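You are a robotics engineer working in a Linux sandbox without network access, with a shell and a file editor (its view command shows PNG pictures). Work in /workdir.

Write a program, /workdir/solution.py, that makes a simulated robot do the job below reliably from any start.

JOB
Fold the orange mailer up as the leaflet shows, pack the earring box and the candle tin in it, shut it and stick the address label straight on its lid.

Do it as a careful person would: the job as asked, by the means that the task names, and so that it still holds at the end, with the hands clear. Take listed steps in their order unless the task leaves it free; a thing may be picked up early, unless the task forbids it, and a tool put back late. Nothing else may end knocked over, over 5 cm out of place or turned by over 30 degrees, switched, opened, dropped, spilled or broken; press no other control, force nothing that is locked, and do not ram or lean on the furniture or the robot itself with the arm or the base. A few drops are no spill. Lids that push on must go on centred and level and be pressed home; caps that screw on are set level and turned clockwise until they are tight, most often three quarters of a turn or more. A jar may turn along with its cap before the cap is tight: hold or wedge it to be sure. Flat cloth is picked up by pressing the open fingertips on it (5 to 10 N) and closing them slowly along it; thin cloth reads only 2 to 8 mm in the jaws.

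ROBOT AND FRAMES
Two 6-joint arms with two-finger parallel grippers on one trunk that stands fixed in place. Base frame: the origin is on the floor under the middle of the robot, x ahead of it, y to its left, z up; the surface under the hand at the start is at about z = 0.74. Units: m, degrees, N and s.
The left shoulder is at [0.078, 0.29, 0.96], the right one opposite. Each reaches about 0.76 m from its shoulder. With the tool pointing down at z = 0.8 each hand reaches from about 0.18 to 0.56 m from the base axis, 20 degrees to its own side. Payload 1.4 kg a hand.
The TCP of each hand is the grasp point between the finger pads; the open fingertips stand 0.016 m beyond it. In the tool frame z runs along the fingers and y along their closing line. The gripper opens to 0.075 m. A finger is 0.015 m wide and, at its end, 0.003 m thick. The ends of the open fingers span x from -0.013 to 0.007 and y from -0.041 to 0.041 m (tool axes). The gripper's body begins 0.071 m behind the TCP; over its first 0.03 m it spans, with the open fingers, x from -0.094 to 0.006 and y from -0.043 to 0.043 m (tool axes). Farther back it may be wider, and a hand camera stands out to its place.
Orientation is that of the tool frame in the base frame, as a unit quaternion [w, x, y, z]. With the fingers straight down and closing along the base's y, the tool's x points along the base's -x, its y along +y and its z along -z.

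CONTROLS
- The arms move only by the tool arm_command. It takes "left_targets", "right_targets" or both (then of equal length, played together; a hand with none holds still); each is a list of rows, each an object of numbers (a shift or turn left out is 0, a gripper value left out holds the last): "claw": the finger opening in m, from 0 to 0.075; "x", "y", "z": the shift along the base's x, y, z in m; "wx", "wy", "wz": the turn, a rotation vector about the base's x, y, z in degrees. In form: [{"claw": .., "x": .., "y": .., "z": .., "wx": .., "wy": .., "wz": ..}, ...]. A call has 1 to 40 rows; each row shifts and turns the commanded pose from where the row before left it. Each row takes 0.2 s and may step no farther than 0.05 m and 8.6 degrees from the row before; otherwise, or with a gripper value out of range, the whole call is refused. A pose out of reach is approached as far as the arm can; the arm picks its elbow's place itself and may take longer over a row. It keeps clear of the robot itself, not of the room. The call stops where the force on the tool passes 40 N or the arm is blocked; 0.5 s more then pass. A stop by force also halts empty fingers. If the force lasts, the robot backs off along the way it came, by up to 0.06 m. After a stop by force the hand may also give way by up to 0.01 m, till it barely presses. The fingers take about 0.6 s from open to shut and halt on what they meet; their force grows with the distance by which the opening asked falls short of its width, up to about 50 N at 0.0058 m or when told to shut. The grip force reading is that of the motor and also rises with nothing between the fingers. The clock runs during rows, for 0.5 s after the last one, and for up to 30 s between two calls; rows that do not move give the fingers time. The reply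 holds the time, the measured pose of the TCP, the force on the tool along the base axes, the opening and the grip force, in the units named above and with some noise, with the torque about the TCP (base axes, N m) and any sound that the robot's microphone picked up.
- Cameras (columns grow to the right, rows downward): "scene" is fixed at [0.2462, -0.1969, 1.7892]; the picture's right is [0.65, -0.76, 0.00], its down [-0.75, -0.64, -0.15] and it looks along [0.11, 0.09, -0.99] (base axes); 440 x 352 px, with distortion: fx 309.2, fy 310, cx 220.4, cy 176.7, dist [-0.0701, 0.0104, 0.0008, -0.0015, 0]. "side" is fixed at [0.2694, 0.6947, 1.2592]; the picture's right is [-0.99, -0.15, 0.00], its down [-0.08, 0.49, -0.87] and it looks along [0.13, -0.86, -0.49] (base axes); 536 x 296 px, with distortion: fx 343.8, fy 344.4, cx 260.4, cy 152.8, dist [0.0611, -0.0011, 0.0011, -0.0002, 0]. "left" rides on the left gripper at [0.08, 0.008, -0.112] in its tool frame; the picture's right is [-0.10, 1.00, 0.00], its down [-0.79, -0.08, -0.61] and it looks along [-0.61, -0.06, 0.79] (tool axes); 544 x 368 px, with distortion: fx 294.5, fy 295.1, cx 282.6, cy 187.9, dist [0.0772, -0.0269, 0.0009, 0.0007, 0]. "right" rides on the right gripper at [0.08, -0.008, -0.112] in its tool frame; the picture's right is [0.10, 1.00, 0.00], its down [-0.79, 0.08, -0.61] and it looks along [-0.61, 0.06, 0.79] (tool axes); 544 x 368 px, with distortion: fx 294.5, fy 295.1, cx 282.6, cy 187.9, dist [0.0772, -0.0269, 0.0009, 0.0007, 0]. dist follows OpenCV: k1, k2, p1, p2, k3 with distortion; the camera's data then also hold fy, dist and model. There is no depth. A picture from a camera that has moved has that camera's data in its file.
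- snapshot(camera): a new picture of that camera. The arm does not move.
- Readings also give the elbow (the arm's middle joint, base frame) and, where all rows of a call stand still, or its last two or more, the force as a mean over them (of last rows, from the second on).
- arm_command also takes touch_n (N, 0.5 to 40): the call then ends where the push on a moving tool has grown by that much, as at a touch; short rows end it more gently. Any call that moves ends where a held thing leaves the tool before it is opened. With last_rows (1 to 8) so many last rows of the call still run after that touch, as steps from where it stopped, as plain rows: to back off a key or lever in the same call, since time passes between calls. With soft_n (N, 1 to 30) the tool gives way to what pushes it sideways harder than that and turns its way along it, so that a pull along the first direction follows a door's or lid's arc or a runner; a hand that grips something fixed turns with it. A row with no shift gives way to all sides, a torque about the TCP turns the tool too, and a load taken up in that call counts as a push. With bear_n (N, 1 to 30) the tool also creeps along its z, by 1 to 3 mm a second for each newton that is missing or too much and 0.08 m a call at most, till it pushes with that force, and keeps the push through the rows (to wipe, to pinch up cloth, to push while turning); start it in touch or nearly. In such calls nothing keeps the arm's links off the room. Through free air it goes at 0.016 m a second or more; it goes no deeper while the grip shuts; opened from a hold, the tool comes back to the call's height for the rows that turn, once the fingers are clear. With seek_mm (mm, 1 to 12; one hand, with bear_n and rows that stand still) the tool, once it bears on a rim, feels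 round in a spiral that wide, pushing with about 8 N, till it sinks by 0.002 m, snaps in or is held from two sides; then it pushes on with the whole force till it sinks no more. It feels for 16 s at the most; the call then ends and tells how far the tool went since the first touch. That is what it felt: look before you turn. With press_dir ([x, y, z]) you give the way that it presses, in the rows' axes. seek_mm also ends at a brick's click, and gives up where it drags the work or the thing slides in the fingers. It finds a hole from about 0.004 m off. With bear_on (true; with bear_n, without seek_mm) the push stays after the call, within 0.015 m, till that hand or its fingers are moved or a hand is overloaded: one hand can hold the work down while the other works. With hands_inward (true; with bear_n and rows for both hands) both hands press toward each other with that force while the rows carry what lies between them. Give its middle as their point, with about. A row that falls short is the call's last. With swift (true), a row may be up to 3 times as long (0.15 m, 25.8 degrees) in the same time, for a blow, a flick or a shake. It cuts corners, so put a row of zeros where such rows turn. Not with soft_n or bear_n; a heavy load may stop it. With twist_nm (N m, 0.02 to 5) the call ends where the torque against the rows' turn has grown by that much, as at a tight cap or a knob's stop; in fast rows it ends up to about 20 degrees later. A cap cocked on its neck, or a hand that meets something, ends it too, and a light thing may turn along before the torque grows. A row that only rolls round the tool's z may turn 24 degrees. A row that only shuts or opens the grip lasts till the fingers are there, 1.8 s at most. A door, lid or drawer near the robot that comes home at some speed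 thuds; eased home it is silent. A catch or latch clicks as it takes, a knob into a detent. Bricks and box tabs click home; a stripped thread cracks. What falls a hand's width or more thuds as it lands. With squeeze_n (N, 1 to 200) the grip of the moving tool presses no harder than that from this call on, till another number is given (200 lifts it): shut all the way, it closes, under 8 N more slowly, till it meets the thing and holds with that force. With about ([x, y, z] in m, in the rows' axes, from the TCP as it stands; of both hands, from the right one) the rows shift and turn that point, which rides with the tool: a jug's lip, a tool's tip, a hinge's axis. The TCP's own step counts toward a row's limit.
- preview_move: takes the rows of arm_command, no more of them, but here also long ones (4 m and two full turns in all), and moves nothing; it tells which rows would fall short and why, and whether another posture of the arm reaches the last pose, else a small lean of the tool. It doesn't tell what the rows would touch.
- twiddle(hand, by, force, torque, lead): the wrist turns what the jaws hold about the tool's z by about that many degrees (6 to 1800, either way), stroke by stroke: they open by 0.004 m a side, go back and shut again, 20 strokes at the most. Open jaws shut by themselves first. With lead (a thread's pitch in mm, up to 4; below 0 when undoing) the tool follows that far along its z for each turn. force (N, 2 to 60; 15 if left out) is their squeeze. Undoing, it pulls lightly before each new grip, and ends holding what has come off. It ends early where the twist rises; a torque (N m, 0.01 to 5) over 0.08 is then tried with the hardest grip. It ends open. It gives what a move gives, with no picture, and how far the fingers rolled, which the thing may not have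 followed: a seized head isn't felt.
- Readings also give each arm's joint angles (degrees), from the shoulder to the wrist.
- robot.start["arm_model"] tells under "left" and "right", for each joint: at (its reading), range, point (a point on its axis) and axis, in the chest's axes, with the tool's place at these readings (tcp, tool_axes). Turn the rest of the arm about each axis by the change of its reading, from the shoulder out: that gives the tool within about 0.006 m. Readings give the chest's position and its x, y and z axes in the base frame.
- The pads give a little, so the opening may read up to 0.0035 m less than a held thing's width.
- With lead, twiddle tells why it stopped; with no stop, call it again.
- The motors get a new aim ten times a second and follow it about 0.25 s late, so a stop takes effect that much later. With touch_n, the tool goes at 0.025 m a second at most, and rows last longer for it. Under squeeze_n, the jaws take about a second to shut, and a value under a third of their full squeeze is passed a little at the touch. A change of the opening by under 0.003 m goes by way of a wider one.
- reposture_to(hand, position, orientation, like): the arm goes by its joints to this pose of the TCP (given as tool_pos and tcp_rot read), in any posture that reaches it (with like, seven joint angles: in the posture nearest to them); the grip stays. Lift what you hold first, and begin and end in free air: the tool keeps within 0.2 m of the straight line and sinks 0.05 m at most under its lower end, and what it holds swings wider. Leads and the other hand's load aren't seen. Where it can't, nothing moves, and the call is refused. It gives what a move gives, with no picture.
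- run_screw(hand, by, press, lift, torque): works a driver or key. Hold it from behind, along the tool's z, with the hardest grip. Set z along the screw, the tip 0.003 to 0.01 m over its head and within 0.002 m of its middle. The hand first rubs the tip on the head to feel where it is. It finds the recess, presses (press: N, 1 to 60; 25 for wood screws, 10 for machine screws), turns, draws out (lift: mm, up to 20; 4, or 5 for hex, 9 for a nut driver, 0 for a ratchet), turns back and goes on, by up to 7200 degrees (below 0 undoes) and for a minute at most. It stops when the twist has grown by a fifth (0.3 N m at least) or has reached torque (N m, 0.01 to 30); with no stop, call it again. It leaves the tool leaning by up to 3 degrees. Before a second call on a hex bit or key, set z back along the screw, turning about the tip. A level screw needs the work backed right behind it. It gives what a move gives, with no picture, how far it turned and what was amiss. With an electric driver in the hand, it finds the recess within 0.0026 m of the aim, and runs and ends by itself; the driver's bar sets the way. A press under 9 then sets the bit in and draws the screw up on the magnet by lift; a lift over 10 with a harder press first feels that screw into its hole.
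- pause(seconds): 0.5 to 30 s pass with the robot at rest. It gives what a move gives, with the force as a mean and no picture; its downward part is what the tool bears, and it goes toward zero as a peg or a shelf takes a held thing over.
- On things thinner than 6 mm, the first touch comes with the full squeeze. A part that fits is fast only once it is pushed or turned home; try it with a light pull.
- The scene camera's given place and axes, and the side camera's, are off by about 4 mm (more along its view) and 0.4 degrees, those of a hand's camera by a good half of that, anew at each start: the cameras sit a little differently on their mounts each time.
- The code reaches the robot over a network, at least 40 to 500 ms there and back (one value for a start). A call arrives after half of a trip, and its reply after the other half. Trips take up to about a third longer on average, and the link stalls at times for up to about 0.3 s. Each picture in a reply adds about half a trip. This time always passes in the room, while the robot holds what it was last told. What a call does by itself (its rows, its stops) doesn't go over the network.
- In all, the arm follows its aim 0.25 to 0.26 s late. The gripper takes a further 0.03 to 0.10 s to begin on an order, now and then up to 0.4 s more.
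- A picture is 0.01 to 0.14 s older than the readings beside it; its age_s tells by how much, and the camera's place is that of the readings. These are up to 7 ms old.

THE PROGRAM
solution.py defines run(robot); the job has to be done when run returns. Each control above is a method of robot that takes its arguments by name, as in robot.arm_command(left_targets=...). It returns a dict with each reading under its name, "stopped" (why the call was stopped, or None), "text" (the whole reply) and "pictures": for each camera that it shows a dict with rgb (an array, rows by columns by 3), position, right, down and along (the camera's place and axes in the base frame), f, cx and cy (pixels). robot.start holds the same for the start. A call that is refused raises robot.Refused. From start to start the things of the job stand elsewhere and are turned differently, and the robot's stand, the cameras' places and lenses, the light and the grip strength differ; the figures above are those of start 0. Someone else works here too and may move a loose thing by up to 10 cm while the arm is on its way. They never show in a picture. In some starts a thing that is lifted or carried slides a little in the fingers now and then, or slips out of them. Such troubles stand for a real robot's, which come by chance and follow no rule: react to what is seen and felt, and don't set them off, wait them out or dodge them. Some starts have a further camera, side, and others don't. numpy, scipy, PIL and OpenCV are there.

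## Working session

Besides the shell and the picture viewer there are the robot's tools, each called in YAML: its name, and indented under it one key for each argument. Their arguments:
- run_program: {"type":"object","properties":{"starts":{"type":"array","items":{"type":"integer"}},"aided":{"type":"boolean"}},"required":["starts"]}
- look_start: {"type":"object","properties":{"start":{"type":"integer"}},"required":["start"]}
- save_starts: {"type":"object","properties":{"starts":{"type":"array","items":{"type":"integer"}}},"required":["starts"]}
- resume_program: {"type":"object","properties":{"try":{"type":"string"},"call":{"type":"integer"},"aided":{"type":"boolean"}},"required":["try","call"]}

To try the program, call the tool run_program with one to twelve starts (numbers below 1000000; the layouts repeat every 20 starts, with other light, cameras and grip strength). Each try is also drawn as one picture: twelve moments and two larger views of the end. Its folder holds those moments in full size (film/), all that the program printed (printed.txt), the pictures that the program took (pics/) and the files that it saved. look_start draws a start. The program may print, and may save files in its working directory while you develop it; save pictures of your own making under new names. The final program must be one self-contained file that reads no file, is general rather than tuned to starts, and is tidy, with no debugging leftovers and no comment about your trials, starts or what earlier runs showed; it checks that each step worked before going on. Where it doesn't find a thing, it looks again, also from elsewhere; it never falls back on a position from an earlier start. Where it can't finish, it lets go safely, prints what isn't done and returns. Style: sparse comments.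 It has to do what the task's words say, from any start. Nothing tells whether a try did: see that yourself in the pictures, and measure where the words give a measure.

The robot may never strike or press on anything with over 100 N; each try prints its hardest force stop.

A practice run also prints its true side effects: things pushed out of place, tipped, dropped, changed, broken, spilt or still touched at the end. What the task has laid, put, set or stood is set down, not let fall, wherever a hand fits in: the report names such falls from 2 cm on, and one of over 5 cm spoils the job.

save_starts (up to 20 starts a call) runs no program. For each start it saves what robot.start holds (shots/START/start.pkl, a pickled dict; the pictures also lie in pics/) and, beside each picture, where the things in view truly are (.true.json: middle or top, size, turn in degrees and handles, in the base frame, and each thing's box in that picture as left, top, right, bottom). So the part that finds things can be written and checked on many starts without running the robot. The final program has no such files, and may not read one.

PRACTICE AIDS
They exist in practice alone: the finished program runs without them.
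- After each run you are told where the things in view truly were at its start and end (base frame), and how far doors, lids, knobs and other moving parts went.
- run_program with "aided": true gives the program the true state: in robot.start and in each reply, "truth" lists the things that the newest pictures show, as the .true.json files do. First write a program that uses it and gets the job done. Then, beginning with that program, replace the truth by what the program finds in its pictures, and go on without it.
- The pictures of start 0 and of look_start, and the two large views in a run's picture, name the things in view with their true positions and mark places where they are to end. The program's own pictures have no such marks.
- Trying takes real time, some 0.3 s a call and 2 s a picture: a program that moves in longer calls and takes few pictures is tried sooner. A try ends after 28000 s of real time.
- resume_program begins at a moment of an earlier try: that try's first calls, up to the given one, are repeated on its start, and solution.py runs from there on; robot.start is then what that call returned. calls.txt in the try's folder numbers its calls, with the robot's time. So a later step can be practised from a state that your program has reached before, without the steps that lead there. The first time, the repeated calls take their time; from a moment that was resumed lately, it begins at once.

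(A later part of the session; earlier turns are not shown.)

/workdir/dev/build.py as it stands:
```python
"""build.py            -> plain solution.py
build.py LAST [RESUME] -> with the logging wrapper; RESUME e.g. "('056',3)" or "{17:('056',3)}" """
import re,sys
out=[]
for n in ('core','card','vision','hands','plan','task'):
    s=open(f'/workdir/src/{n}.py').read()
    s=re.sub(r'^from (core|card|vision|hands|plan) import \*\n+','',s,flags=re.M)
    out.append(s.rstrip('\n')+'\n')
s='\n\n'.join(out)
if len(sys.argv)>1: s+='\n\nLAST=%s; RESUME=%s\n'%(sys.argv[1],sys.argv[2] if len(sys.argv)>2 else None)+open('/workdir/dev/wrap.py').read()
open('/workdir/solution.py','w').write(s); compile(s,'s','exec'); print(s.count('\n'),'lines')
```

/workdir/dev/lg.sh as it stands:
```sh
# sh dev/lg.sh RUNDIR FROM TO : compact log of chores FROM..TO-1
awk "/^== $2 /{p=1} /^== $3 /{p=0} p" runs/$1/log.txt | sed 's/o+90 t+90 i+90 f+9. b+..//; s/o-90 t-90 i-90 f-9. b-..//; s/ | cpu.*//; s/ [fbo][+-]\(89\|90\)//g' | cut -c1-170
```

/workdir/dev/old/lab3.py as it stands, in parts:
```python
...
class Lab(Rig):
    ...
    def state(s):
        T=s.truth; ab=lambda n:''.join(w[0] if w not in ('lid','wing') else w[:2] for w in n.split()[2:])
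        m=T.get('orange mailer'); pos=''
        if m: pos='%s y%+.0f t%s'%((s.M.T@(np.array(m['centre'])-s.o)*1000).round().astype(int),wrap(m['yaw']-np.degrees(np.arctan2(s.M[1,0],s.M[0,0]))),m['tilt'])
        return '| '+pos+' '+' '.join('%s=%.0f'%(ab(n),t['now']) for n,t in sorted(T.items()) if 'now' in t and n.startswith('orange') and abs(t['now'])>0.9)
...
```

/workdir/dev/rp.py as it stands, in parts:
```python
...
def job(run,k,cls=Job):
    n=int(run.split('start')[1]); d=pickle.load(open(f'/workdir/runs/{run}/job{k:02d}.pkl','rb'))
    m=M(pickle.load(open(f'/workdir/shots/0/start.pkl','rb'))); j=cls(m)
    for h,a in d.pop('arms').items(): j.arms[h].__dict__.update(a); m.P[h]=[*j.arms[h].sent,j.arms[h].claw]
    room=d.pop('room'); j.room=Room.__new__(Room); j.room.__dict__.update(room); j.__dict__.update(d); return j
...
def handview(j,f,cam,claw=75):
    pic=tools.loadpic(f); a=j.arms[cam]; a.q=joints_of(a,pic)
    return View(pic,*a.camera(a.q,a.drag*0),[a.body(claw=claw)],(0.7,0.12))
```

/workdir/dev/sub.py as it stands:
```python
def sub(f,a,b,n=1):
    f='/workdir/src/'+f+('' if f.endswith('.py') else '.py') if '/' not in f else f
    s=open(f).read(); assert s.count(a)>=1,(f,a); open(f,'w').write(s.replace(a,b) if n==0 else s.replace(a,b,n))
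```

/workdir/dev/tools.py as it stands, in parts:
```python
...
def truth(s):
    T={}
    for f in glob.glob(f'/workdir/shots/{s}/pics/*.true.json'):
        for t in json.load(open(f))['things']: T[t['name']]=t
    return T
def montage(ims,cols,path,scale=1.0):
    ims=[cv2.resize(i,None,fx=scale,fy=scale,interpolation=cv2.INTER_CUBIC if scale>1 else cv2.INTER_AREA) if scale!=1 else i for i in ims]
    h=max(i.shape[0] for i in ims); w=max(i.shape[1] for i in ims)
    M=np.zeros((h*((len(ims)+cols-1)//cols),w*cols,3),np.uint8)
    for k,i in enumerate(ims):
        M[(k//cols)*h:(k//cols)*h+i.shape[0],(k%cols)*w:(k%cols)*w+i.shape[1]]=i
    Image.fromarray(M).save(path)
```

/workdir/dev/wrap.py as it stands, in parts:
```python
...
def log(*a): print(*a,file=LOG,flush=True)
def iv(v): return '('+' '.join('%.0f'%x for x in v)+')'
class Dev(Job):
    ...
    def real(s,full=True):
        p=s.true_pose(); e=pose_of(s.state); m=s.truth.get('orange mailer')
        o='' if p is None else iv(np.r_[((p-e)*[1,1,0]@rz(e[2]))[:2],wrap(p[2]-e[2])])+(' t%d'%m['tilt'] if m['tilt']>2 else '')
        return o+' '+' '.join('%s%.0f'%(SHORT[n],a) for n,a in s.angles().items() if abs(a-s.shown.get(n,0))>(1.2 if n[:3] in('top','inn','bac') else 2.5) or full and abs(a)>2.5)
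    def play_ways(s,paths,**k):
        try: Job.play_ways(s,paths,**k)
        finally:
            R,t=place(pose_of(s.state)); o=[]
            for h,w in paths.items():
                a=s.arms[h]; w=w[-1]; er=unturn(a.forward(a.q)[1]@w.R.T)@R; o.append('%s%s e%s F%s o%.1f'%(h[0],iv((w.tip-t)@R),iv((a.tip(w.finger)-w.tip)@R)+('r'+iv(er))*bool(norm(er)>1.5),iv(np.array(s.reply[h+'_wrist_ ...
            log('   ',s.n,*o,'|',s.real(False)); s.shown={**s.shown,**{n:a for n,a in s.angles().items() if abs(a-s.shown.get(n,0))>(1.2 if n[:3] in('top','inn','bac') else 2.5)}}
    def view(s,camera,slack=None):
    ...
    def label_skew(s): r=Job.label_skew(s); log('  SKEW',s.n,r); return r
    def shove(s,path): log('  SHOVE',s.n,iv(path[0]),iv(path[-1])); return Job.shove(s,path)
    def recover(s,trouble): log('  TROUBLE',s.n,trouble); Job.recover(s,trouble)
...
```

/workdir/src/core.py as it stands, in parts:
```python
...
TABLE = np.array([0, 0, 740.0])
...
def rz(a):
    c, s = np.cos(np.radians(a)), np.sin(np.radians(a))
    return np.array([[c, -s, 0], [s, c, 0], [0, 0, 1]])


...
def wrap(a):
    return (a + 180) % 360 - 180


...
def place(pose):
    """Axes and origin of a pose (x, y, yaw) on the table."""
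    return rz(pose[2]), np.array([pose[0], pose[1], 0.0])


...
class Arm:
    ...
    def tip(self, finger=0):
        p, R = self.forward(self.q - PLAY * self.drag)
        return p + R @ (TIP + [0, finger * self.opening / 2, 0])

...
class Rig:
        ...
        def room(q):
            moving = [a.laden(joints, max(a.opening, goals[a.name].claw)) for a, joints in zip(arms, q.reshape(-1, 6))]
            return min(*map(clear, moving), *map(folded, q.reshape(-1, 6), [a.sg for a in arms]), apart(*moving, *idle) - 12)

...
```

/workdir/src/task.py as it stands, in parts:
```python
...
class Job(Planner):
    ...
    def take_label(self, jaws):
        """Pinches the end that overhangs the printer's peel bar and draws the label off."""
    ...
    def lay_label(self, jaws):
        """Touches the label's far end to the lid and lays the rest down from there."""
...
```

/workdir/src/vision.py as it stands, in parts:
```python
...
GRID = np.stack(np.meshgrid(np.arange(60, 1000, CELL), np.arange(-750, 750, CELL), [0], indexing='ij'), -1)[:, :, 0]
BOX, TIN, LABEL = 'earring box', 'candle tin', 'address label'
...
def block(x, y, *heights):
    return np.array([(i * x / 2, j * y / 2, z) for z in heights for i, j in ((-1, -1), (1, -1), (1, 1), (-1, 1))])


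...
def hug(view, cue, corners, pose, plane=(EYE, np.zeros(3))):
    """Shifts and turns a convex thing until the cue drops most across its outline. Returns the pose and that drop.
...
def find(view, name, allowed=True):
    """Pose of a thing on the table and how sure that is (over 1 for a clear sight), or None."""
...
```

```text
truly, at the start (base frame, m): orange mailer middle [0.509, 0.044, 0.741], turned -155.0 degrees; earring box middle [0.462, 0.196, 0.748], turned -129.0 degrees; orange mailer inside top [0.51, 0.04, 0.743], turned -155.0 degrees; candle tin middle [0.495, 0.286, 0.748], turned -175.0 degrees; address label middle [0.524, -0.39, 0.815], turned -97.0 degrees; orange mailer right inner wall middle [0.35, -0.032, 0.741], turned to -0.0 degrees (shut 90.0, open 0.0); orange mailer right front ear middle [0.382, 0.071, 0.741], turned to -0.0 degrees (shut 90.0, open 0.0); orange mailer right wall top middle [0.378, -0.019, 0.741], turned to -0.0 degrees (shut 90.0, open 0.0); orange mailer right outer wall middle [0.407, -0.005, 0.741], turned to -0.0 degrees (shut 90.0, open 0.0); orange mailer front wall middle [0.474, 0.116, 0.741], turned to 0.0 degrees (shut 90.0, open 0.0); orange mailer right back ear middle [0.45, -0.072, 0.741], turned to 0.0 degrees (shut 90.0, open 0.0); orange mailer right lid wing middle [0.493, -0.141, 0.741], turned to 0.0 degrees (shut 90.0, open 0.0); orange mailer left front ear middle [0.567, 0.159, 0.741], turned to -0.0 degrees (shut 90.0, open 0.0); orange mailer back wall middle [0.543, -0.029, 0.741], turned to -0.0 degrees (shut 90.0, open 0.0); orange mailer left outer wall middle [0.61, 0.092, 0.741], turned to -0.0 degrees (shut 90.0, open 0.0); orange mailer lid middle [0.577, -0.1, 0.741], turned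 to -0.0 degrees (shut 90.0, open 0.0)
truly, at the end (base frame, m): orange mailer middle [0.439, 0.026, 0.741], turned -80.0 degrees; earring box middle [0.436, -0.004, 0.751], turned 10.0 degrees; orange mailer inside top [0.443, 0.026, 0.743], turned -80.0 degrees; candle tin middle [0.417, 0.053, 0.751], turned -162.0 degrees; address label middle [0.443, 0.016, 0.799], turned -80.0 degrees; orange mailer left front ear middle [0.396, 0.099, 0.77], turned to 89.4 degrees (shut 90.0, open 0.0); orange mailer left wall top middle [0.425, 0.105, 0.799], turned to 92.4 degrees (shut 90.0, open 0.0); orange mailer left outer wall middle [0.424, 0.108, 0.771], turned to 89.5 degrees (shut 90.0, open 0.0); orange mailer left inner wall middle [0.425, 0.101, 0.771], turned to 86.9 degrees (shut 90.0, open 0.0); orange mailer left lid wing middle [0.428, 0.092, 0.777], turned to 101.8 degrees (shut 90.0, open 0.0); orange mailer right front ear middle [0.424, -0.059, 0.77], turned to 89.4 degrees (shut 90.0, open 0.0); orange mailer front wall middle [0.388, 0.016, 0.77], turned to 88.5 degrees (shut 90.0, open 0.0); orange mailer tuck flap middle [0.391, 0.017, 0.769], turned to 88.2 degrees (shut 90.0, open 0.0); orange mailer left back ear middle [0.453, 0.11, 0.769], turned to 89.5 degrees (shut 90.0, open 0.0); orange mailer right wall top middle [0.454, -0.053, 0.799], turned to 92.7 degrees (shut 90.0, open 0.0); orange mailer lid middle [0.439, 0.026, 0.797], turned to 91.3 degrees (shut 90.0, open 0.0)
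truly, parts that move: orange mailer right inner wall turns from 90 (shut) to 0 (open) degrees: -0 at the start, -0 to 106.7 on the way, 86.6 at the end; orange mailer right front ear turns from 90 (shut) to 0 (open) degrees: -0 at the start, -0 to 162.4 on the way, 89.4 at the end; orange mailer right wall top turns from 90 (shut) to 0 (open) degrees: -0 at the start, -0.1 to 94.4 on the way, 92.7 at the end; orange mailer right outer wall turns from 90 (shut) to 0 (open) degrees: -0 at the start, -0.1 to 90.4 on the way, 89.5 at the end; orange mailer front wall turns from 90 (shut) to 0 (open) degrees: 0 at the start, 0 to 106.2 on the way, 88.5 at the end; orange mailer right back ear turns from 90 (shut) to 0 (open) degrees: 0 at the start, -1.1 to 154.4 on the way, 89.5 at the end; orange mailer right lid wing turns from 90 (shut) to 0 (open) degrees: 0 at the start, 0 to 172 on the way, 103.1 at the end; orange mailer left front ear turns from 90 (shut) to 0 (open) degrees: -0 at the start, -0 to 161.4 on the way, 89.4 at the end
Done.

start 1019: the program ran to its end; ended at 1430 s after 679 calls; force stops 0; side effects: none; picture: runs/085_start1019/film.png
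truly, at the start (base frame, m): orange mailer middle [0.467, 0.064, 0.741], turned 93.0 degrees; earring box middle [0.345, 0.287, 0.748], turned -114.0 degrees; orange mailer inside top [0.463, 0.064, 0.743], turned 93.0 degrees; candle tin middle [0.44, 0.401, 0.748], turned -119.0 degrees; address label middle [0.467, -0.214, 0.815], turned -97.0 degrees; orange mailer left lid wing middle [0.312, -0.037, 0.741], turned to 0.0 degrees (shut 90.0, open 0.0); orange mailer right lid wing middle [0.303, 0.149, 0.741], turned to 0.0 degrees (shut 90.0, open 0.0); orange mailer tuck flap middle [0.233, 0.053, 0.741], turned to -0.0 degrees (shut 90.0, open 0.0); orange mailer lid middle [0.308, 0.056, 0.741], turned to -0.0 degrees (shut 90.0, open 0.0); orange mailer right back ear middle [0.383, 0.163, 0.741], turned to 0.0 degrees (shut 90.0, open 0.0); orange mailer left back ear middle [0.393, -0.042, 0.741], turned to 0.0 degrees (shut 90.0, open 0.0); orange mailer right inner wall middle [0.459, 0.24, 0.741], turned to -0.0 degrees (shut 90.0, open 0.0); orange mailer back wall middle [0.387, 0.06, 0.741], turned to -0.0 degrees (shut 90.0, open 0.0); orange mailer right wall top middle [0.46, 0.209, 0.741], turned to -0.0 degrees (shut 90.0, open 0.0); orange mailer right outer wall middle [0.462, 0.177, 0.741], turned to -0.0 degrees (shut 90.0, open 0.0); orange mailer left outer wall middle [0.473, -0.048, 0.741], turned to -0.0 degrees (shut 90.0, open 0.0)
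truly, at the end (base frame, m): orange mailer middle [0.418, 0.017, 0.741], turned -81.0 degrees; earring box middle [0.418, -0.01, 0.751], turned -172.0 degrees; orange mailer inside top [0.422, 0.017, 0.743], turned -81.0 degrees; candle tin middle [0.407, 0.048, 0.751], turned -126.0 degrees; address label middle [0.423, 0.002, 0.799], turned -83.0 degrees; orange mailer left front ear middle [0.377, 0.092, 0.769], turned to 89.4 degrees (shut 90.0, open 0.0); orange mailer left wall top middle [0.406, 0.096, 0.799], turned to 92.0 degrees (shut 90.0, open 0.0); orange mailer left outer wall middle [0.406, 0.099, 0.771], turned to 89.5 degrees (shut 90.0, open 0.0); orange mailer left inner wall middle [0.407, 0.092, 0.771], turned to 87.3 degrees (shut 90.0, open 0.0); orange mailer left lid wing middle [0.409, 0.085, 0.776], turned to 97.7 degrees (shut 90.0, open 0.0); orange mailer right front ear middle [0.401, -0.067, 0.769], turned to 89.4 degrees (shut 90.0, open 0.0); orange mailer right wall top middle [0.43, -0.062, 0.799], turned to 92.4 degrees (shut 90.0, open 0.0); orange mailer front wall middle [0.367, 0.009, 0.77], turned to 89.1 degrees (shut 90.0, open 0.0); orange mailer tuck flap middle [0.37, 0.01, 0.769], turned to 88.2 degrees (shut 90.0, open 0.0); orange mailer left back ear middle [0.434, 0.1, 0.769], turned to 89.5 degrees (shut 90.0, open 0.0); orange mailer right outer wall middle [0.43, -0.066, 0.771], turned to 89.5 degrees (shut 90.0, open 0.0)
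truly, parts that move: orange mailer left lid wing turns from 90 (shut) to 0 (open) degrees: 0 at the start, 0 to 163.6 on the way, 97.7 at the end; orange mailer right lid wing turns from 90 (shut) to 0 (open) degrees: 0 at the start, 0 to 172 on the way, 103.1 at the end; orange mailer tuck flap turns from 90 (shut) to 0 (open) degrees: -0 at the start, -0.1 to 120 on the way, 88.2 at the end; orange mailer lid turns from 90 (shut) to 0 (open) degrees: -0 at the start, -9.3 to 96 on the way, 91.4 at the end; orange mailer right back ear turns from 90 (shut) to 0 (open) degrees: 0 at the start, -0.1 to 155 on the way, 89.5 at the end; orange mailer left back ear turns from 90 (shut) to 0 (open) degrees: 0 at the start, -6 to 158 on the way, 89.5 at the end; orange mailer right inner wall turns from 90 (shut) to 0 (open) degrees: -0 at the start, -0.7 to 109.5 on the way, 86.9 at the end; orange mailer back wall turns from 90 (shut) to 0 (open) degrees: -0 at the start, -0 to 139 on the way, 91.3 at the end
the earring box is not between the fingers
Done.
```

```bash
cd /workdir; for s in 1012 1014 1015; do echo $s; ls runs/085_start$s/pics | grep png | sort -n | tail -42 | tr '\n' ' '; echo; done; cat dev/tools.py | head -40
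```

```text
1012
581_scene.png 582_right.png 594_scene.png 595_right.png 603_scene.png 604_left.png 605_right.png 608_scene.png 621_scene.png 622_left.png 623_right.png 626_left.png 629_right.png 630_scene.png 633_right.png 638_right.png 644_right.png 649_scene.png 650_left.png 651_left.png 656_scene.png 660_scene.png 678_scene.png 679_left.png 680_right.png 681_left.png 682_right.png 687_scene.png 688_left.png 689_left.png 692_left.png 696_scene.png 697_left.png 698_right.png 699_left.png 700_right.png 703_left.png 706_scene.png 707_left.png 708_right.png 709_left.png 710_right.png 
1014
582_right.png 585_right.png 588_scene.png 589_left.png 590_right.png 593_right.png 594_scene.png 597_right.png 600_right.png 603_scene.png 604_left.png 605_right.png 608_right.png 609_scene.png 612_right.png 615_right.png 618_scene.png 619_left.png 620_right.png 623_right.png 624_scene.png 627_right.png 630_right.png 633_scene.png 634_left.png 635_right.png 638_right.png 639_scene.png 642_right.png 645_right.png 648_scene.png 649_left.png 650_right.png 653_right.png 654_scene.png 657_right.png 660_right.png 663_right.png 666_right.png 669_scene.png 670_left.png 671_right.png 
1015
558_left.png 559_right.png 561_scene.png 562_right.png 566_scene.png 567_right.png 579_scene.png 580_right.png 588_scene.png 589_left.png 590_right.png 592_scene.png 605_scene.png 606_left.png 607_right.png 610_left.png 613_right.png 616_right.png 620_right.png 627_right.png 630_scene.png 631_left.png 632_right.png 635_right.png 640_right.png 646_right.png 651_scene.png 652_left.png 653_left.png 657_scene.png 661_scene.png 671_scene.png 672_left.png 673_right.png 674_left.png 675_right.png 678_left.png 681_scene.png 682_left.png 683_right.png 684_left.png 685_right.png 
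import numpy as np, cv2, json, pickle, glob
from PIL import Image
def loadpic(path):
    c=json.load(open(path.replace('.png','.json')))
    for k in ('position','right','down','along','dist'): c[k]=np.array(c[k],float)
    c['rgb']=np.array(Image.open(path).convert('RGB'))
    return c
def project(c,P):
    P=np.asarray(P,float); d=P-c['position']
    z=d@c['along']; x=d@c['right']/z; y=d@c['down']/z
    k1,k2,p1,p2,k3=c['dist']; r2=x*x+y*y
    g=1+r2*(k1+r2*(k2+r2*k3))
    u=x*g+2*p1*x*y+p2*(r2+2*x*x); v=y*g+p1*(r2+2*y*y)+2*p2*x*y
    bad=(z<0.01)|(r2>2.0)
    return np.stack([np.where(bad,-1e3,u*c['f']+c['cx']),np.where(bad,-1e3,v*c['fy']+c['cy'])],-1)
def topview(c,z=0.742,x0=0.1,x1=0.95,y0=-0.6,y1=0.6,res=0.001):
    xs=np.arange(x1,x0,-res); ys=np.arange(y1,y0,-res)
    X,Y=np.meshgrid(xs,ys,indexing='ij')
    uv=project(c,np.stack([X,Y,np.full_like(X,z)],-1)).astype(np.float32)
    return cv2.remap(c['rgb'],uv[...,0],uv[...,1],cv2.INTER_CUBIC)
def truth(s):
    T={}
    for f in glob.glob(f'/workdir/shots/{s}/pics/*.true.json'):
        for t in json.load(open(f))['things']: T[t['name']]=t
    return T
def montage(ims,cols,path,scale=1.0):
    ims=[cv2.resize(i,None,fx=scale,fy=scale,interpolation=cv2.INTER_CUBIC if scale>1 else cv2.INTER_AREA) if scale!=1 else i for i in ims]
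    h=max(i.shape[0] for i in ims); w=max(i.shape[1] for i in ims)
    M=np.zeros((h*((len(ims)+cols-1)//cols),w*cols,3),np.uint8)
    for k,i in enumerate(ims):
        M[(k//cols)*h:(k//cols)*h+i.shape[0],(k%cols)*w:(k%cols)*w+i.shape[1]]=i
    Image.fromarray(M).save(path)
```

```bash
cd /workdir && cat > /tmp/m.py <<'E'
import sys; sys.path.insert(0,'/workdir/dev')
import tools,glob,cv2,numpy as np
from PIL import Image
out=sys.argv[1]; cols=int(sys.argv[2]); sc=float(sys.argv[3]); ims=[]
for a in sys.argv[4:]:
    run,ns=a.split(':')
    for n in ns.split(','):
        f=glob.glob(f'/workdir/runs/{run}/pics/{int(n):03d}_*.png')[0]
        im=np.array(Image.open(f).convert('RGB')); cv2.putText(im,run[-4:]+' '+f.split('/')[-1][:-4],(5,18),0,0.6,(255,255,0),2); ims.append(im)
tools.montage(ims,cols,'/workdir/v/'+out+'.png',sc)
E
cp /tmp/m.py dev/mp.py; python dev/mp.py a 3 0.8 085_start1012:638,644,650,651,660,679; ls runs/085_start1014/pics | grep png | sort -n | tail -56 | head -16 | tr '\n' ' '; tail -n +640 runs/085_start1012/calls.txt | head -3; sed -n 615,650p runs/085_start1012/calls.txt | awk '{printf "%s %s %s; ",$1,$2,$4}'
```

```text
546_scene.png 547_left.png 548_right.png 551_left.png 554_right.png 555_scene.png 558_right.png 563_right.png 570_right.png 573_scene.png 574_left.png 575_right.png 578_right.png 579_scene.png 582_right.png 585_right.png 640 1348.6 s arm_command
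641 1349.8 s reposture_to
642 1353.2 s arm_command
615 1315.0 pause; 616 1315.4 snapshot; 617 1316.1 snapshot; 618 1316.9 snapshot; 619 1320.1 arm_command; 620 1321.3 arm_command; 621 1325.0 arm_command; 622 1326.2 arm_command; 623 1326.7 snapshot; 624 1328.4 arm_command; 625 1330.3 arm_command; 626 1332.1 arm_command; 627 1332.6 snapshot; 628 1334.4 arm_command; 629 1335.5 reposture_to; 630 1336.7 arm_command; 631 1337.9 reposture_to; 632 1339.0 arm_command; 633 1340.3 reposture_to; 634 1341.5 arm_command; 635 1342.7 reposture_to; 636 1343.8 arm_command; 637 1345.1 reposture_to; 638 1346.3 arm_command; 639 1347.5 reposture_to; 640 1348.6 arm_command; 641 1349.8 reposture_to; 642 1353.2 arm_command; 643 1355.8 arm_command; 644 1357.2 pause; 645 1357.6 snapshot; 646 1358.2 snapshot; 647 1358.9 snapshot; 648 1359.6 snapshot; 649 1360.2 snapshot; 650 1363.8 arm_command; 
```

View /workdir/v/a.png

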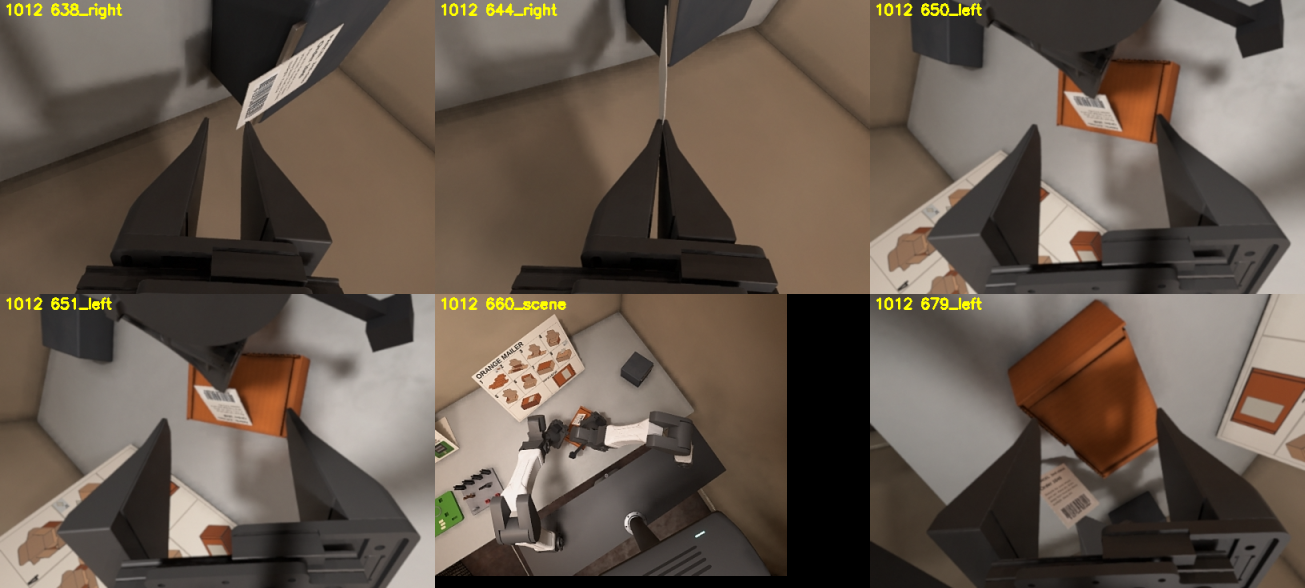

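```bash
cd /workdir && python dev/mp.py a 3 0.8 085_start1014:558,563,570 085_start1015:616,620,627; python dev/build.py 20; grep -h TURN runs/08[0-3]*/log.txt | awk '{printf "%s ", substr($3,1,5)}'
```

```text
2437 lines
0.638 1.482 2.039 0 2.212 2.068 0 5.505 2.475 0 0 0 -0.47 0 3.325 0 0 0 
```

View /workdir/v/a.png

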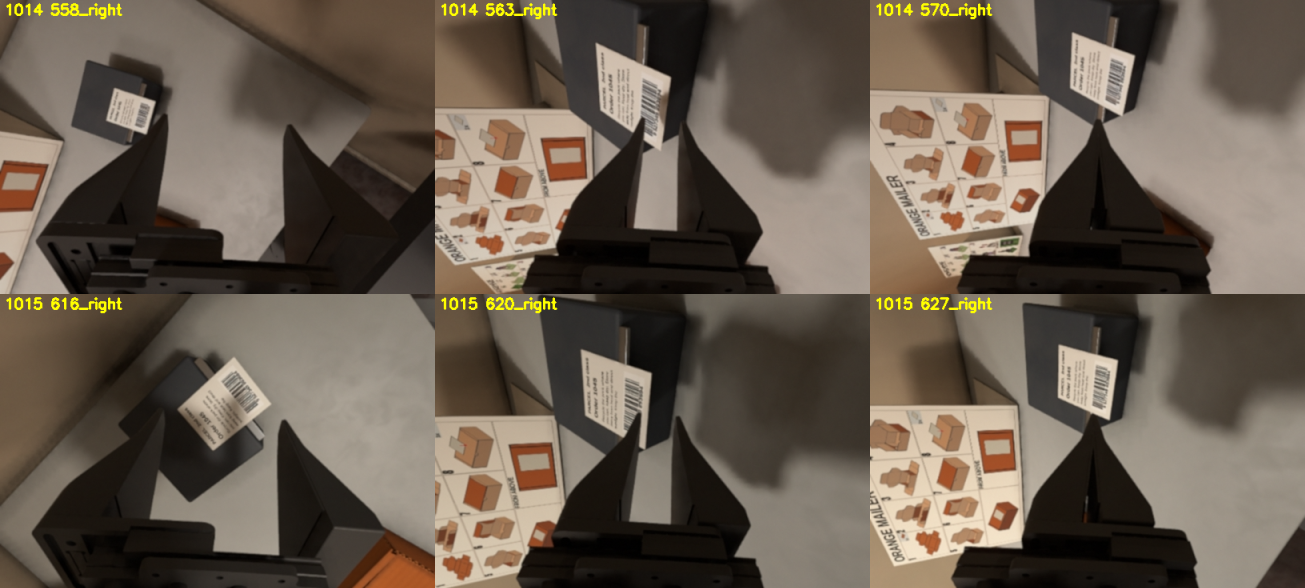

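```bash
cd /workdir && cat > /tmp/e.py <<'E'
import sys; sys.path.insert(0,'/workdir/dev')
from sub import sub
sub('/workdir/dev/wrap.py',"            log('   ',s.n,*o,'|',s.real(False));","""            if LABEL in s.things and s.state['lid']>60 and 'right' in paths:
                a=s.arms['right']; L=s.things[LABEL]; tl=s.truth.get(LABEL)
                o.append('LAB tip%s'%iv((a.tip()-place(L)[1])@rz(L[2]))+(' true%s'%iv([*np.array(tl['centre'])*1000-TABLE,tl['yaw'],tl['tilt']]) if tl else '')+' abs'+iv(a.tip()))
            log('   ',s.n,*o,'|',s.real(False));""")
sub('/workdir/dev/wrap.py',"    def shove(s,path):","    def take_label(s,j): log('  JAWS',s.n,j); Job.take_label(s,j)\n    def lay_label(s,j):\n        if s.tape is None: log('  LAY',s.n,j)\n        Job.lay_label(s,j)\n    def shove(s,path):")
E
python /tmp/e.py; python dev/build.py 20
```

```text
2444 lines
```

run_program:
  starts: [1012,1014,1015]
  aided: true

```text
start 1012: the program ran to its end; ended at 1854 s after 986 calls; force stops 0; side effects: none; picture: runs/086_start1012/film.png
truly, at the start (base frame, m): orange mailer middle [0.407, -0.006, 0.741], turned -42.0 degrees; earring box middle [0.275, 0.22, 0.748], turned 23.0 degrees; orange mailer inside top [0.41, -0.003, 0.743], turned -42.0 degrees; candle tin middle [0.358, 0.33, 0.748], turned 79.0 degrees; address label middle [0.485, -0.417, 0.815], turned -69.0 degrees; orange mailer front wall middle [0.353, -0.066, 0.741], turned to 0.0 degrees (shut 90.0, open 0.0); orange mailer left back ear middle [0.384, 0.121, 0.741], turned to 0.0 degrees (shut 90.0, open 0.0); orange mailer left lid wing middle [0.445, 0.175, 0.741], turned to 0.0 degrees (shut 90.0, open 0.0); orange mailer left inner wall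 middle [0.276, 0.112, 0.741], turned to -0.0 degrees (shut 90.0, open 0.0); orange mailer left wall top middle [0.299, 0.091, 0.741], turned to -0.0 degrees (shut 90.0, open 0.0); orange mailer left front ear middle [0.278, 0.003, 0.741], turned to -0.0 degrees (shut 90.0, open 0.0); orange mailer right front ear middle [0.43, -0.133, 0.741], turned to -0.0 degrees (shut 90.0, open 0.0); orange mailer left outer wall middle [0.323, 0.069, 0.741], turned to -0.0 degrees (shut 90.0, open 0.0); orange mailer right outer wall middle [0.491, -0.081, 0.741], turned to -0.0 degrees (shut 90.0, open 0.0); orange mailer back wall middle [0.461, 0.054, 0.741], turned to -0.0 degrees (shut 90.0, open 0.0); orange mailer lid middle [0.514, 0.112, 0.741], turned to -0.0 degrees (shut 90.0, open 0.0)
truly, at the end (base frame, m): orange mailer middle [0.411, -0.018, 0.741], turned -71.0 degrees; earring box middle [0.403, -0.065, 0.751], turned -160.0 degrees; orange mailer inside top [0.414, -0.017, 0.743], turned -71.0 degrees; candle tin middle [0.389, -0.002, 0.751], turned 70.0 degrees; address label middle [0.485, -0.417, 0.815], turned -69.0 degrees; orange mailer left lid wing middle [0.398, 0.05, 0.826], turned to 99.9 degrees (shut 90.0, open 0.0); orange mailer tuck flap middle [0.385, -0.027, 0.871], turned to 68.9 degrees (shut 90.0, open 0.0); orange mailer left wall top middle [0.385, 0.058, 0.8], turned to 88.8 degrees (shut 90.0, open 0.0); orange mailer right lid wing middle [0.443, -0.078, 0.826], turned to 103.2 degrees (shut 90.0, open 0.0); orange mailer lid middle [0.436, -0.009, 0.839], turned to 43.7 degrees (shut 90.0, open 0.0); orange mailer right wall top middle [0.437, -0.094, 0.8], turned to 89.6 degrees (shut 90.0, open 0.0); orange mailer left outer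 wall middle [0.383, 0.061, 0.771], turned to 89.4 degrees (shut 90.0, open 0.0); orange mailer left inner wall middle [0.386, 0.054, 0.771], turned to 90.4 degrees (shut 90.0, open 0.0); orange mailer left front ear middle [0.354, 0.047, 0.771], turned to 89.4 degrees (shut 90.0, open 0.0); orange mailer left back ear middle [0.415, 0.068, 0.771], turned to 89.4 degrees (shut 90.0, open 0.0); orange mailer right front ear middle [0.406, -0.105, 0.771], turned to 89.4 degrees (shut 90.0, open 0.0)
truly, parts that move: orange mailer front wall turns from 90 (shut) to 0 (open) degrees: 0 at the start, 0 to 105.6 on the way, 83.8 at the end; orange mailer left back ear turns from 90 (shut) to 0 (open) degrees: 0 at the start, -0.9 to 155.5 on the way, 89.4 at the end; orange mailer left lid wing turns from 90 (shut) to 0 (open) degrees: 0 at the start, 0 to 167.3 on the way, 99.9 at the end; orange mailer left inner wall turns from 90 (shut) to 0 (open) degrees: -0 at the start, -0 to 109.5 on the way, 90.4 at the end; orange mailer left wall top turns from 90 (shut) to 0 (open) degrees: -0 at the start, -0 to 93.3 on the way, 88.8 at the end; orange mailer left front ear turns from 90 (shut) to 0 (open) degrees: -0 at the start, -0 to 162.2 on the way, 89.4 at the end; orange mailer right front ear turns from 90 (shut) to 0 (open) degrees: -0 at the start, -0 to 161.9 on the way, 89.4 at the end; orange mailer left outer wall turns from 90 (shut) to 0 (open) degrees: -0 at the start, -0.2 to 90.6 on the way, 89.4 at the end
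the earring box has slipped out
the mailer has been moved
the mailer has been moved
the mailer has been moved
the tuck flap has not gone in
the mailer cannot be brought within reach
the tuck flap has not gone in
the tuck flap has not gone in
the lid has not shut
gave up at shutting the lid

start 1014: the program ran to its end; ended at 1113 s after 584 calls; force stops 0; side effects: none; picture: runs/086_start1014/film.png
truly, at the start (base frame, m): orange mailer middle [0.407, 0.051, 0.741], turned -81.0 degrees; earring box middle [0.326, 0.33, 0.748], turned -99.0 degrees; orange mailer inside top [0.411, 0.051, 0.743], turned -81.0 degrees; candle tin middle [0.434, 0.349, 0.748], turned 16.0 degrees; address label middle [0.583, -0.211, 0.815], turned -74.0 degrees; orange mailer right front ear middle [0.346, -0.063, 0.741], turned to -0.0 degrees (shut 90.0, open 0.0); orange mailer front wall middle [0.328, 0.038, 0.741], turned to 0.0 degrees (shut 90.0, open 0.0); orange mailer left inner wall middle [0.379, 0.225, 0.741], turned to -0.0 degrees (shut 90.0, open 0.0); orange mailer left wall top middle [0.384, 0.194, 0.741], turned to -0.0 degrees (shut 90.0, open 0.0); orange mailer left outer wall middle [0.389, 0.162, 0.741], turned to -0.0 degrees (shut 90.0, open 0.0); orange mailer left front ear middle [0.313, 0.139, 0.741], turned to -0.0 degrees (shut 90.0, open 0.0); orange mailer right outer wall middle [0.426, -0.06, 0.741], turned to -0.0 degrees (shut 90.0, open 0.0); orange mailer right wall top middle [0.431, -0.092, 0.741], turned to -0.0 degrees (shut 90.0, open 0.0); orange mailer left back ear middle [0.469, 0.165, 0.741], turned to 0.0 degrees (shut 90.0, open 0.0); orange mailer right inner wall middle [0.436, -0.123, 0.741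], turned to -0.0 degrees (shut 90.0, open 0.0); orange mailer right back ear middle [0.502, -0.037, 0.741], turned to 0.0 degrees (shut 90.0, open 0.0)
truly, at the end (base frame, m): orange mailer middle [0.437, 0.037, 0.741], turned -80.0 degrees; earring box middle [0.435, 0.009, 0.751], turned -170.0 degrees; orange mailer inside top [0.441, 0.038, 0.743], turned -80.0 degrees; candle tin middle [0.424, 0.067, 0.751], turned 12.0 degrees; address label middle [0.443, 0.024, 0.799], turned -80.0 degrees; orange mailer left front ear middle [0.395, 0.111, 0.77], turned to 89.4 degrees (shut 90.0, open 0.0); orange mailer left wall top middle [0.424, 0.117, 0.799], turned to 93.2 degrees (shut 90.0, open 0.0); orange mailer left outer wall middle [0.423, 0.12, 0.771], turned to 89.5 degrees (shut 90.0, open 0.0); orange mailer left inner wall middle [0.425, 0.113, 0.771], turned to 86.1 degrees (shut 90.0, open 0.0); orange mailer left lid wing middle [0.427, 0.106, 0.776], turned to 96.5 degrees (shut 90.0, open 0.0); orange mailer front wall middle [0.386, 0.029, 0.77], turned to 88.4 degrees (shut 90.0, open 0.0); orange mailer tuck flap middle [0.389, 0.029, 0.769], turned to 88.0 degrees (shut 90.0, open 0.0); orange mailer left back ear middle [0.452, 0.121, 0.769], turned to 89.5 degrees (shut 90.0, open 0.0); orange mailer lid middle [0.438, 0.037, 0.797], turned to 91.5 degrees (shut 90.0, open 0.0); orange mailer right front ear middle [0.421, -0.047, 0.77], turned to 89.4 degrees (shut 90.0, open 0.0); orange mailer right wall top middle [0.451, -0.042, 0.799], turned to 92.9 degrees (shut 90.0, open 0.0)
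truly, parts that move: orange mailer right front ear turns from 90 (shut) to 0 (open) degrees: -0 at the start, -0 to 161.6 on the way, 89.4 at the end; orange mailer front wall turns from 90 (shut) to 0 (open) degrees: 0 at the start, 0 to 105.4 on the way, 88.4 at the end; orange mailer left inner wall turns from 90 (shut) to 0 (open) degrees: -0 at the start, -0 to 107.8 on the way, 86.1 at the end; orange mailer left wall top turns from 90 (shut) to 0 (open) degrees: -0 at the start, -0 to 98.3 on the way, 93.2 at the end; orange mailer left outer wall turns from 90 (shut) to 0 (open) degrees: -0 at the start, -0.2 to 90.4 on the way, 89.5 at the end; orange mailer left front ear turns from 90 (shut) to 0 (open) degrees: -0 at the start, -0 to 162.8 on the way, 89.4 at the end; orange mailer right outer wall turns from 90 (shut) to 0 (open) degrees: -0 at the start, -0.1 to 90.5 on the way, 89.5 at the end; orange mailer right wall top turns from 90 (shut) to 0 (open) degrees: -0 at the start, -0 to 94.4 on the way, 92.9 at the end
reached the end

start 1015: the program ran to its end; ended at 1221 s after 650 calls; force stops 0; side effects: none; picture: runs/086_start1015/film.png
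truly, at the start (base frame, m): orange mailer middle [0.467, 0.162, 0.741], turned 137.0 degrees; earring box middle [0.267, 0.236, 0.748], turned -10.0 degrees; orange mailer inside top [0.464, 0.159, 0.743], turned 137.0 degrees; candle tin middle [0.346, 0.429, 0.748], turned 27.0 degrees; address label middle [0.414, -0.314, 0.815], turned -91.0 degrees; orange mailer tuck flap middle [0.308, -0.011, 0.741], turned to -0.0 degrees (shut 90.0, open 0.0); orange mailer lid middle [0.359, 0.044, 0.741], turned to -0.0 degrees (shut 90.0, open 0.0); orange mailer right lid wing middle [0.29, 0.107, 0.741], turned to 0.0 degrees (shut 90.0, open 0.0); orange mailer left lid wing middle [0.427, -0.019, 0.741], turned to 0.0 degrees (shut 90.0, open 0.0); orange mailer right inner wall middle [0.337, 0.281, 0.741], turned to -0.0 degrees (shut 90.0, open 0.0); orange mailer back wall middle [0.412, 0.102, 0.741], turned to -0.0 degrees (shut 90.0, open 0.0); orange mailer right wall top middle [0.36, 0.26, 0.741], turned to -0.0 degrees (shut 90.0, open 0.0); orange mailer right outer wall middle [0.384, 0.238, 0.741], turned to -0.0 degrees (shut 90.0, open 0.0); orange mailer right back ear middle [0.338, 0.173, 0.741], turned to 0.0 degrees (shut 90.0, open 0.0); orange mailer left back ear middle [0.489, 0.034, 0.741], turned to 0.0 degrees (shut 90.0, open 0.0); orange mailer right front ear middle [0.445, 0.289, 0.741], turned to -0.0 degrees (shut 90.0, open 0.0)
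truly, at the end (base frame, m): orange mailer middle [0.395, 0.023, 0.741], turned -70.0 degrees; earring box middle [0.4, -0.006, 0.751], turned 20.0 degrees; orange mailer inside top [0.399, 0.024, 0.743], turned -70.0 degrees; candle tin middle [0.375, 0.049, 0.751], turned 18.0 degrees; address label middle [0.401, 0.012, 0.799], turned -70.0 degrees; orange mailer left wall top middle [0.367, 0.098, 0.799], turned to 92.5 degrees (shut 90.0, open 0.0); orange mailer left front ear middle [0.34, 0.088, 0.769], turned to 89.4 degrees (shut 90.0, open 0.0); orange mailer left outer wall middle [0.366, 0.101, 0.771], turned to 89.5 degrees (shut 90.0, open 0.0); orange mailer left inner wall middle [0.369, 0.094, 0.771], turned to 86.7 degrees (shut 90.0, open 0.0); orange mailer left lid wing middle [0.372, 0.088, 0.776], turned to 98.3 degrees (shut 90.0, open 0.0); orange mailer left back ear middle [0.394, 0.108, 0.769], turned to 89.5 degrees (shut 90.0, open 0.0); orange mailer front wall middle [0.346, 0.005, 0.77], turned to 88.9 degrees (shut 90.0, open 0.0); orange mailer tuck flap middle [0.349, 0.006, 0.769], turned to 88.2 degrees (shut 90.0, open 0.0); orange mailer right front ear middle [0.395, -0.063, 0.769], turned to 89.4 degrees (shut 90.0, open 0.0); orange mailer lid middle [0.395, 0.023, 0.797], turned to 91.3 degrees (shut 90.0, open 0.0); orange mailer right wall top middle [0.423, -0.053, 0.799], turned to 92.4 degrees (shut 90.0, open 0.0)
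truly, parts that move: orange mailer tuck flap turns from 90 (shut) to 0 (open) degrees: -0 at the start, -0.1 to 125.3 on the way, 88.2 at the end; orange mailer lid turns from 90 (shut) to 0 (open) degrees: -0 at the start, -9.3 to 93 on the way, 91.3 at the end; orange mailer right lid wing turns from 90 (shut) to 0 (open) degrees: 0 at the start, 0 to 172 on the way, 103.1 at the end; orange mailer left lid wing turns from 90 (shut) to 0 (open) degrees: 0 at the start, -1.4 to 165.7 on the way, 98.3 at the end; orange mailer right inner wall turns from 90 (shut) to 0 (open) degrees: -0 at the start, -0 to 112.7 on the way, 86.9 at the end; orange mailer back wall turns from 90 (shut) to 0 (open) degrees: -0 at the start, -0 to 138.1 on the way, 91.3 at the end; orange mailer right wall top turns from 90 (shut) to 0 (open) degrees: -0 at the start, -0 to 94.3 on the way, 92.4 at the end; orange mailer right outer wall turns from 90 (shut) to 0 (open) degrees: -0 at the start, -0.3 to 90.5 on the way, 89.5 at the end
the earring box is not between the fingers
reached the end
```

```bash
cd /workdir && cp keep/solution_084.py solution.py; sh dev/lg.sh 086_start1012 10 12 | cut -c1-120 | head -30; for s in 1014 1015; do sh dev/lg.sh 086_start$s 17 18 | grep -E "JAWS|SEEK|LAB|TURN|LAY" | head -9 | sed 's/|.*//; s/F([-0-9 ]*)//; s/ r([-0-9 ]*) / /'; done
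```

```text
== 10 packing the earring box call 338 t 723 cpu 35
  AT 338 (408 64 -94) s -1 leeway 30
    344 l(-392 -190 30) e(-1 1 1) F(0 -1 1) o65.0 | (-0 3 0) 
    345 l(-392 -178 5) e(3 -2 -1) F(2 -2 7) o64.6 | (-0 3 0) 
    346 l(-392 -178 5) e(1 -1 -1) F(1 -2 5) o39.1 | (-0 3 0) 
    347 l(-392 -178 43) e(1 -1 -0) F(1 -0 -1) o39.1 | (-0 3 0) 
    350 l(30 1 68) e(1 -8 -5)r(-2 -0 -0) F(-1 -2 1) o39.1 | (-0 3 0) 
  ! 352 stopped in row 2 (left hand): the held thing left the tool; the commanded pose is now the measured one
    353 l(30 1 28) e(4 3 6) F(-0 -1 1) o0.0 | (17 5 2) 
  TROUBLE 353 the earring box has slipped out
  LOOK 361 l r (409 49 -91)  F88 B85   | true (2 3 -1) t+91 i+88 t-93 i-86 w-6
  SEEK 362 earring box (400 9 0) (401 7 11 179 0)
== 11 packing the candle tin call 362 t 768 cpu 38
  AT 362 (409 49 -91) s -1 leeway 30
    368 l(-298 75 30) e(0 0 1) F(0 -1 0) o74.6 | (2 3 -1) 
    369 l(-301 86 5) e(2 -3 -1) F(0 -1 1) o74.6 | (2 3 -1) 
    370 l(-301 86 5) e(2 -0 0) F(-0 -1 2) o45.9 | (2 3 -1) 
    371 l(-301 86 43) e(3 -7 -2) F(-0 0 -2) o45.9 | (2 3 -1) 
    373 l(-30 1 68) e(1 -11 -5)r(-3 -1 -0) F(-0 -2 -0) o45.9 | (2 3 -1) 
    376 l(-30 1 28) e(2 1 1) F(0 -0 -0) o45.9 | (2 3 -1) 
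    377 l(-30 1 8) e(-3 -4 -0)r(-1 1 0) F(1 -1 6) o45.9 | (2 3 -1) 
    378 l(-30 1 8) e(-1 -0 0) F(0 -1 1) o55.2 | (-4 1 -2) 
    379 l(-30 -17 99) e(1 1 4) F(0 2 -2) o55.2 | (-4 1 -2) 
  LOOK 385 l r (406 54 -93)  F89 B85   | true (1 4 0) t+91 t-93 i-86 w-6
  SEEK 386 candle tin (406 81 6) (408 82 11 50 0)
  JAWS 524 (48, -1, 0)
  SEEK 537 address label (584 -210 -74) (583 -211 75 -74 0)
    541 e(1 -3 -2)  o22.0 LAB tip(0 -54 77) true(583 -211 75 -74 0) abs(533 -226 77) 
    545 e(-1 0 -1)  o22.0 LAB tip(1 -24 77) true(583 -211 75 -74 0) abs(561 -218 77) 
    546 e(-0 -3 -4)  o13.3 LAB tip(1 -26 79) true(583 -211 78 -74 0) abs(560 -218 79) 
    547 e(-1 1 3)  o0.4 LAB tip(1 -21 88) true(587 -210 85 -74 0) abs(564 -217 88) 
    548 e(-1 -2 1)  o0.3 LAB tip(1 -73 140) true(529 -228 118 -74 51) abs(515 -231 140) 
  TURN 551 0
  LAY 552 (48, -1, 0)
  JAWS 586 (48, -1, -8)
  SEEK 599 address label (418 -313 -91) (414 -314 75 -91 0)
    602 e(-0 -0 -0)  o21.7 LAB tip(-0 -51 79) true(414 -314 75 -91 0) abs(367 -312 79) 
    606 e(1 0 -1)  o21.7 LAB tip(2 -28 78) true(414 -314 75 -91 0) abs(390 -314 78) 
    607 e(1 0 2)  o12.9 LAB tip(1 -26 86) true(415 -314 82 -91 0) abs(392 -314 86) 
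    608 e(1 1 2)  o0.4 LAB tip(1 -25 87) true(418 -314 85 -91 0) abs(393 -314 87) 
    609 e(1 0 4)  o0.4 LAB tip(2 -74 142) true(359 -313 121 -91 51) abs(344 -314 142) 
  TURN 617 1.8419132513242287
  LAY 618 (48, -1, np.float64(-8.0))
```

```bash
cd /workdir && grep -l "still on the printer" runs/0[78]*/printed.txt | tr '\n' ' '; python dev/mp.py a 3 0.8 085_start1014:578,582,585; cat > /tmp/a.py <<'E'
import sys; sys.path.insert(0,'/workdir/dev')
from rp import *
j=job('086_start1014',17)
for n in (558,578,582,585,593,597,600):
    v=handview(j,f'/workdir/runs/085_start1014/pics/{n}_right.png','right')
    allowed=(GRID[...,0]>j.room.front)&(GRID[...,0]<780)&(GRID[...,1]>j.room.right)&((j.room.low<30)|(j.room.tall<30))
    print(n,find(v,LABEL,allowed),hug(v,v.light/0.5,block(56,76,75),j.things[LABEL]))
print(j.things)
E
OMP_NUM_THREADS=1 python /tmp/a.py
```

```text
runs/081_start28/printed.txt runs/085_start1014/printed.txt runs/085_start1015/printed.txt 558 (array([ 586.3, -209.3,  -73.2]), np.float32(1.4493729)) (array([ 586.3, -209.3,  -73.2]), np.float32(0.72468644))
578 (array([ 586.8, -211.5,  -73.7]), np.float32(0.96526754)) (array([ 586.8, -211.5,  -73.7]), np.float32(0.8191229))
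582 None (array([ 590.3, -211.1,  -75.2]), np.float32(0.18876512))
585 (array([ 595.2, -196.2, -163.5]), np.float32(1.1724403)) (array([ 586.3, -208.3,  -73.4]), np.float32(0.8806753))
593 (array([ 586.5, -211.5,  -73.5]), np.float32(1.0027248)) (array([ 586.5, -211.5,  -73.7]), np.float32(0.80597216))
597 None (array([ 590.9, -211.5,  -73.4]), np.float32(0.18155372))
600 (array([ 594.9, -196.2, -163.5]), np.float32(1.1663624)) (array([ 586.1, -208.3,  -73.7]), np.float32(0.8861185))
{'address label': array([ 587.5, -210. ,  -73.7])}
```

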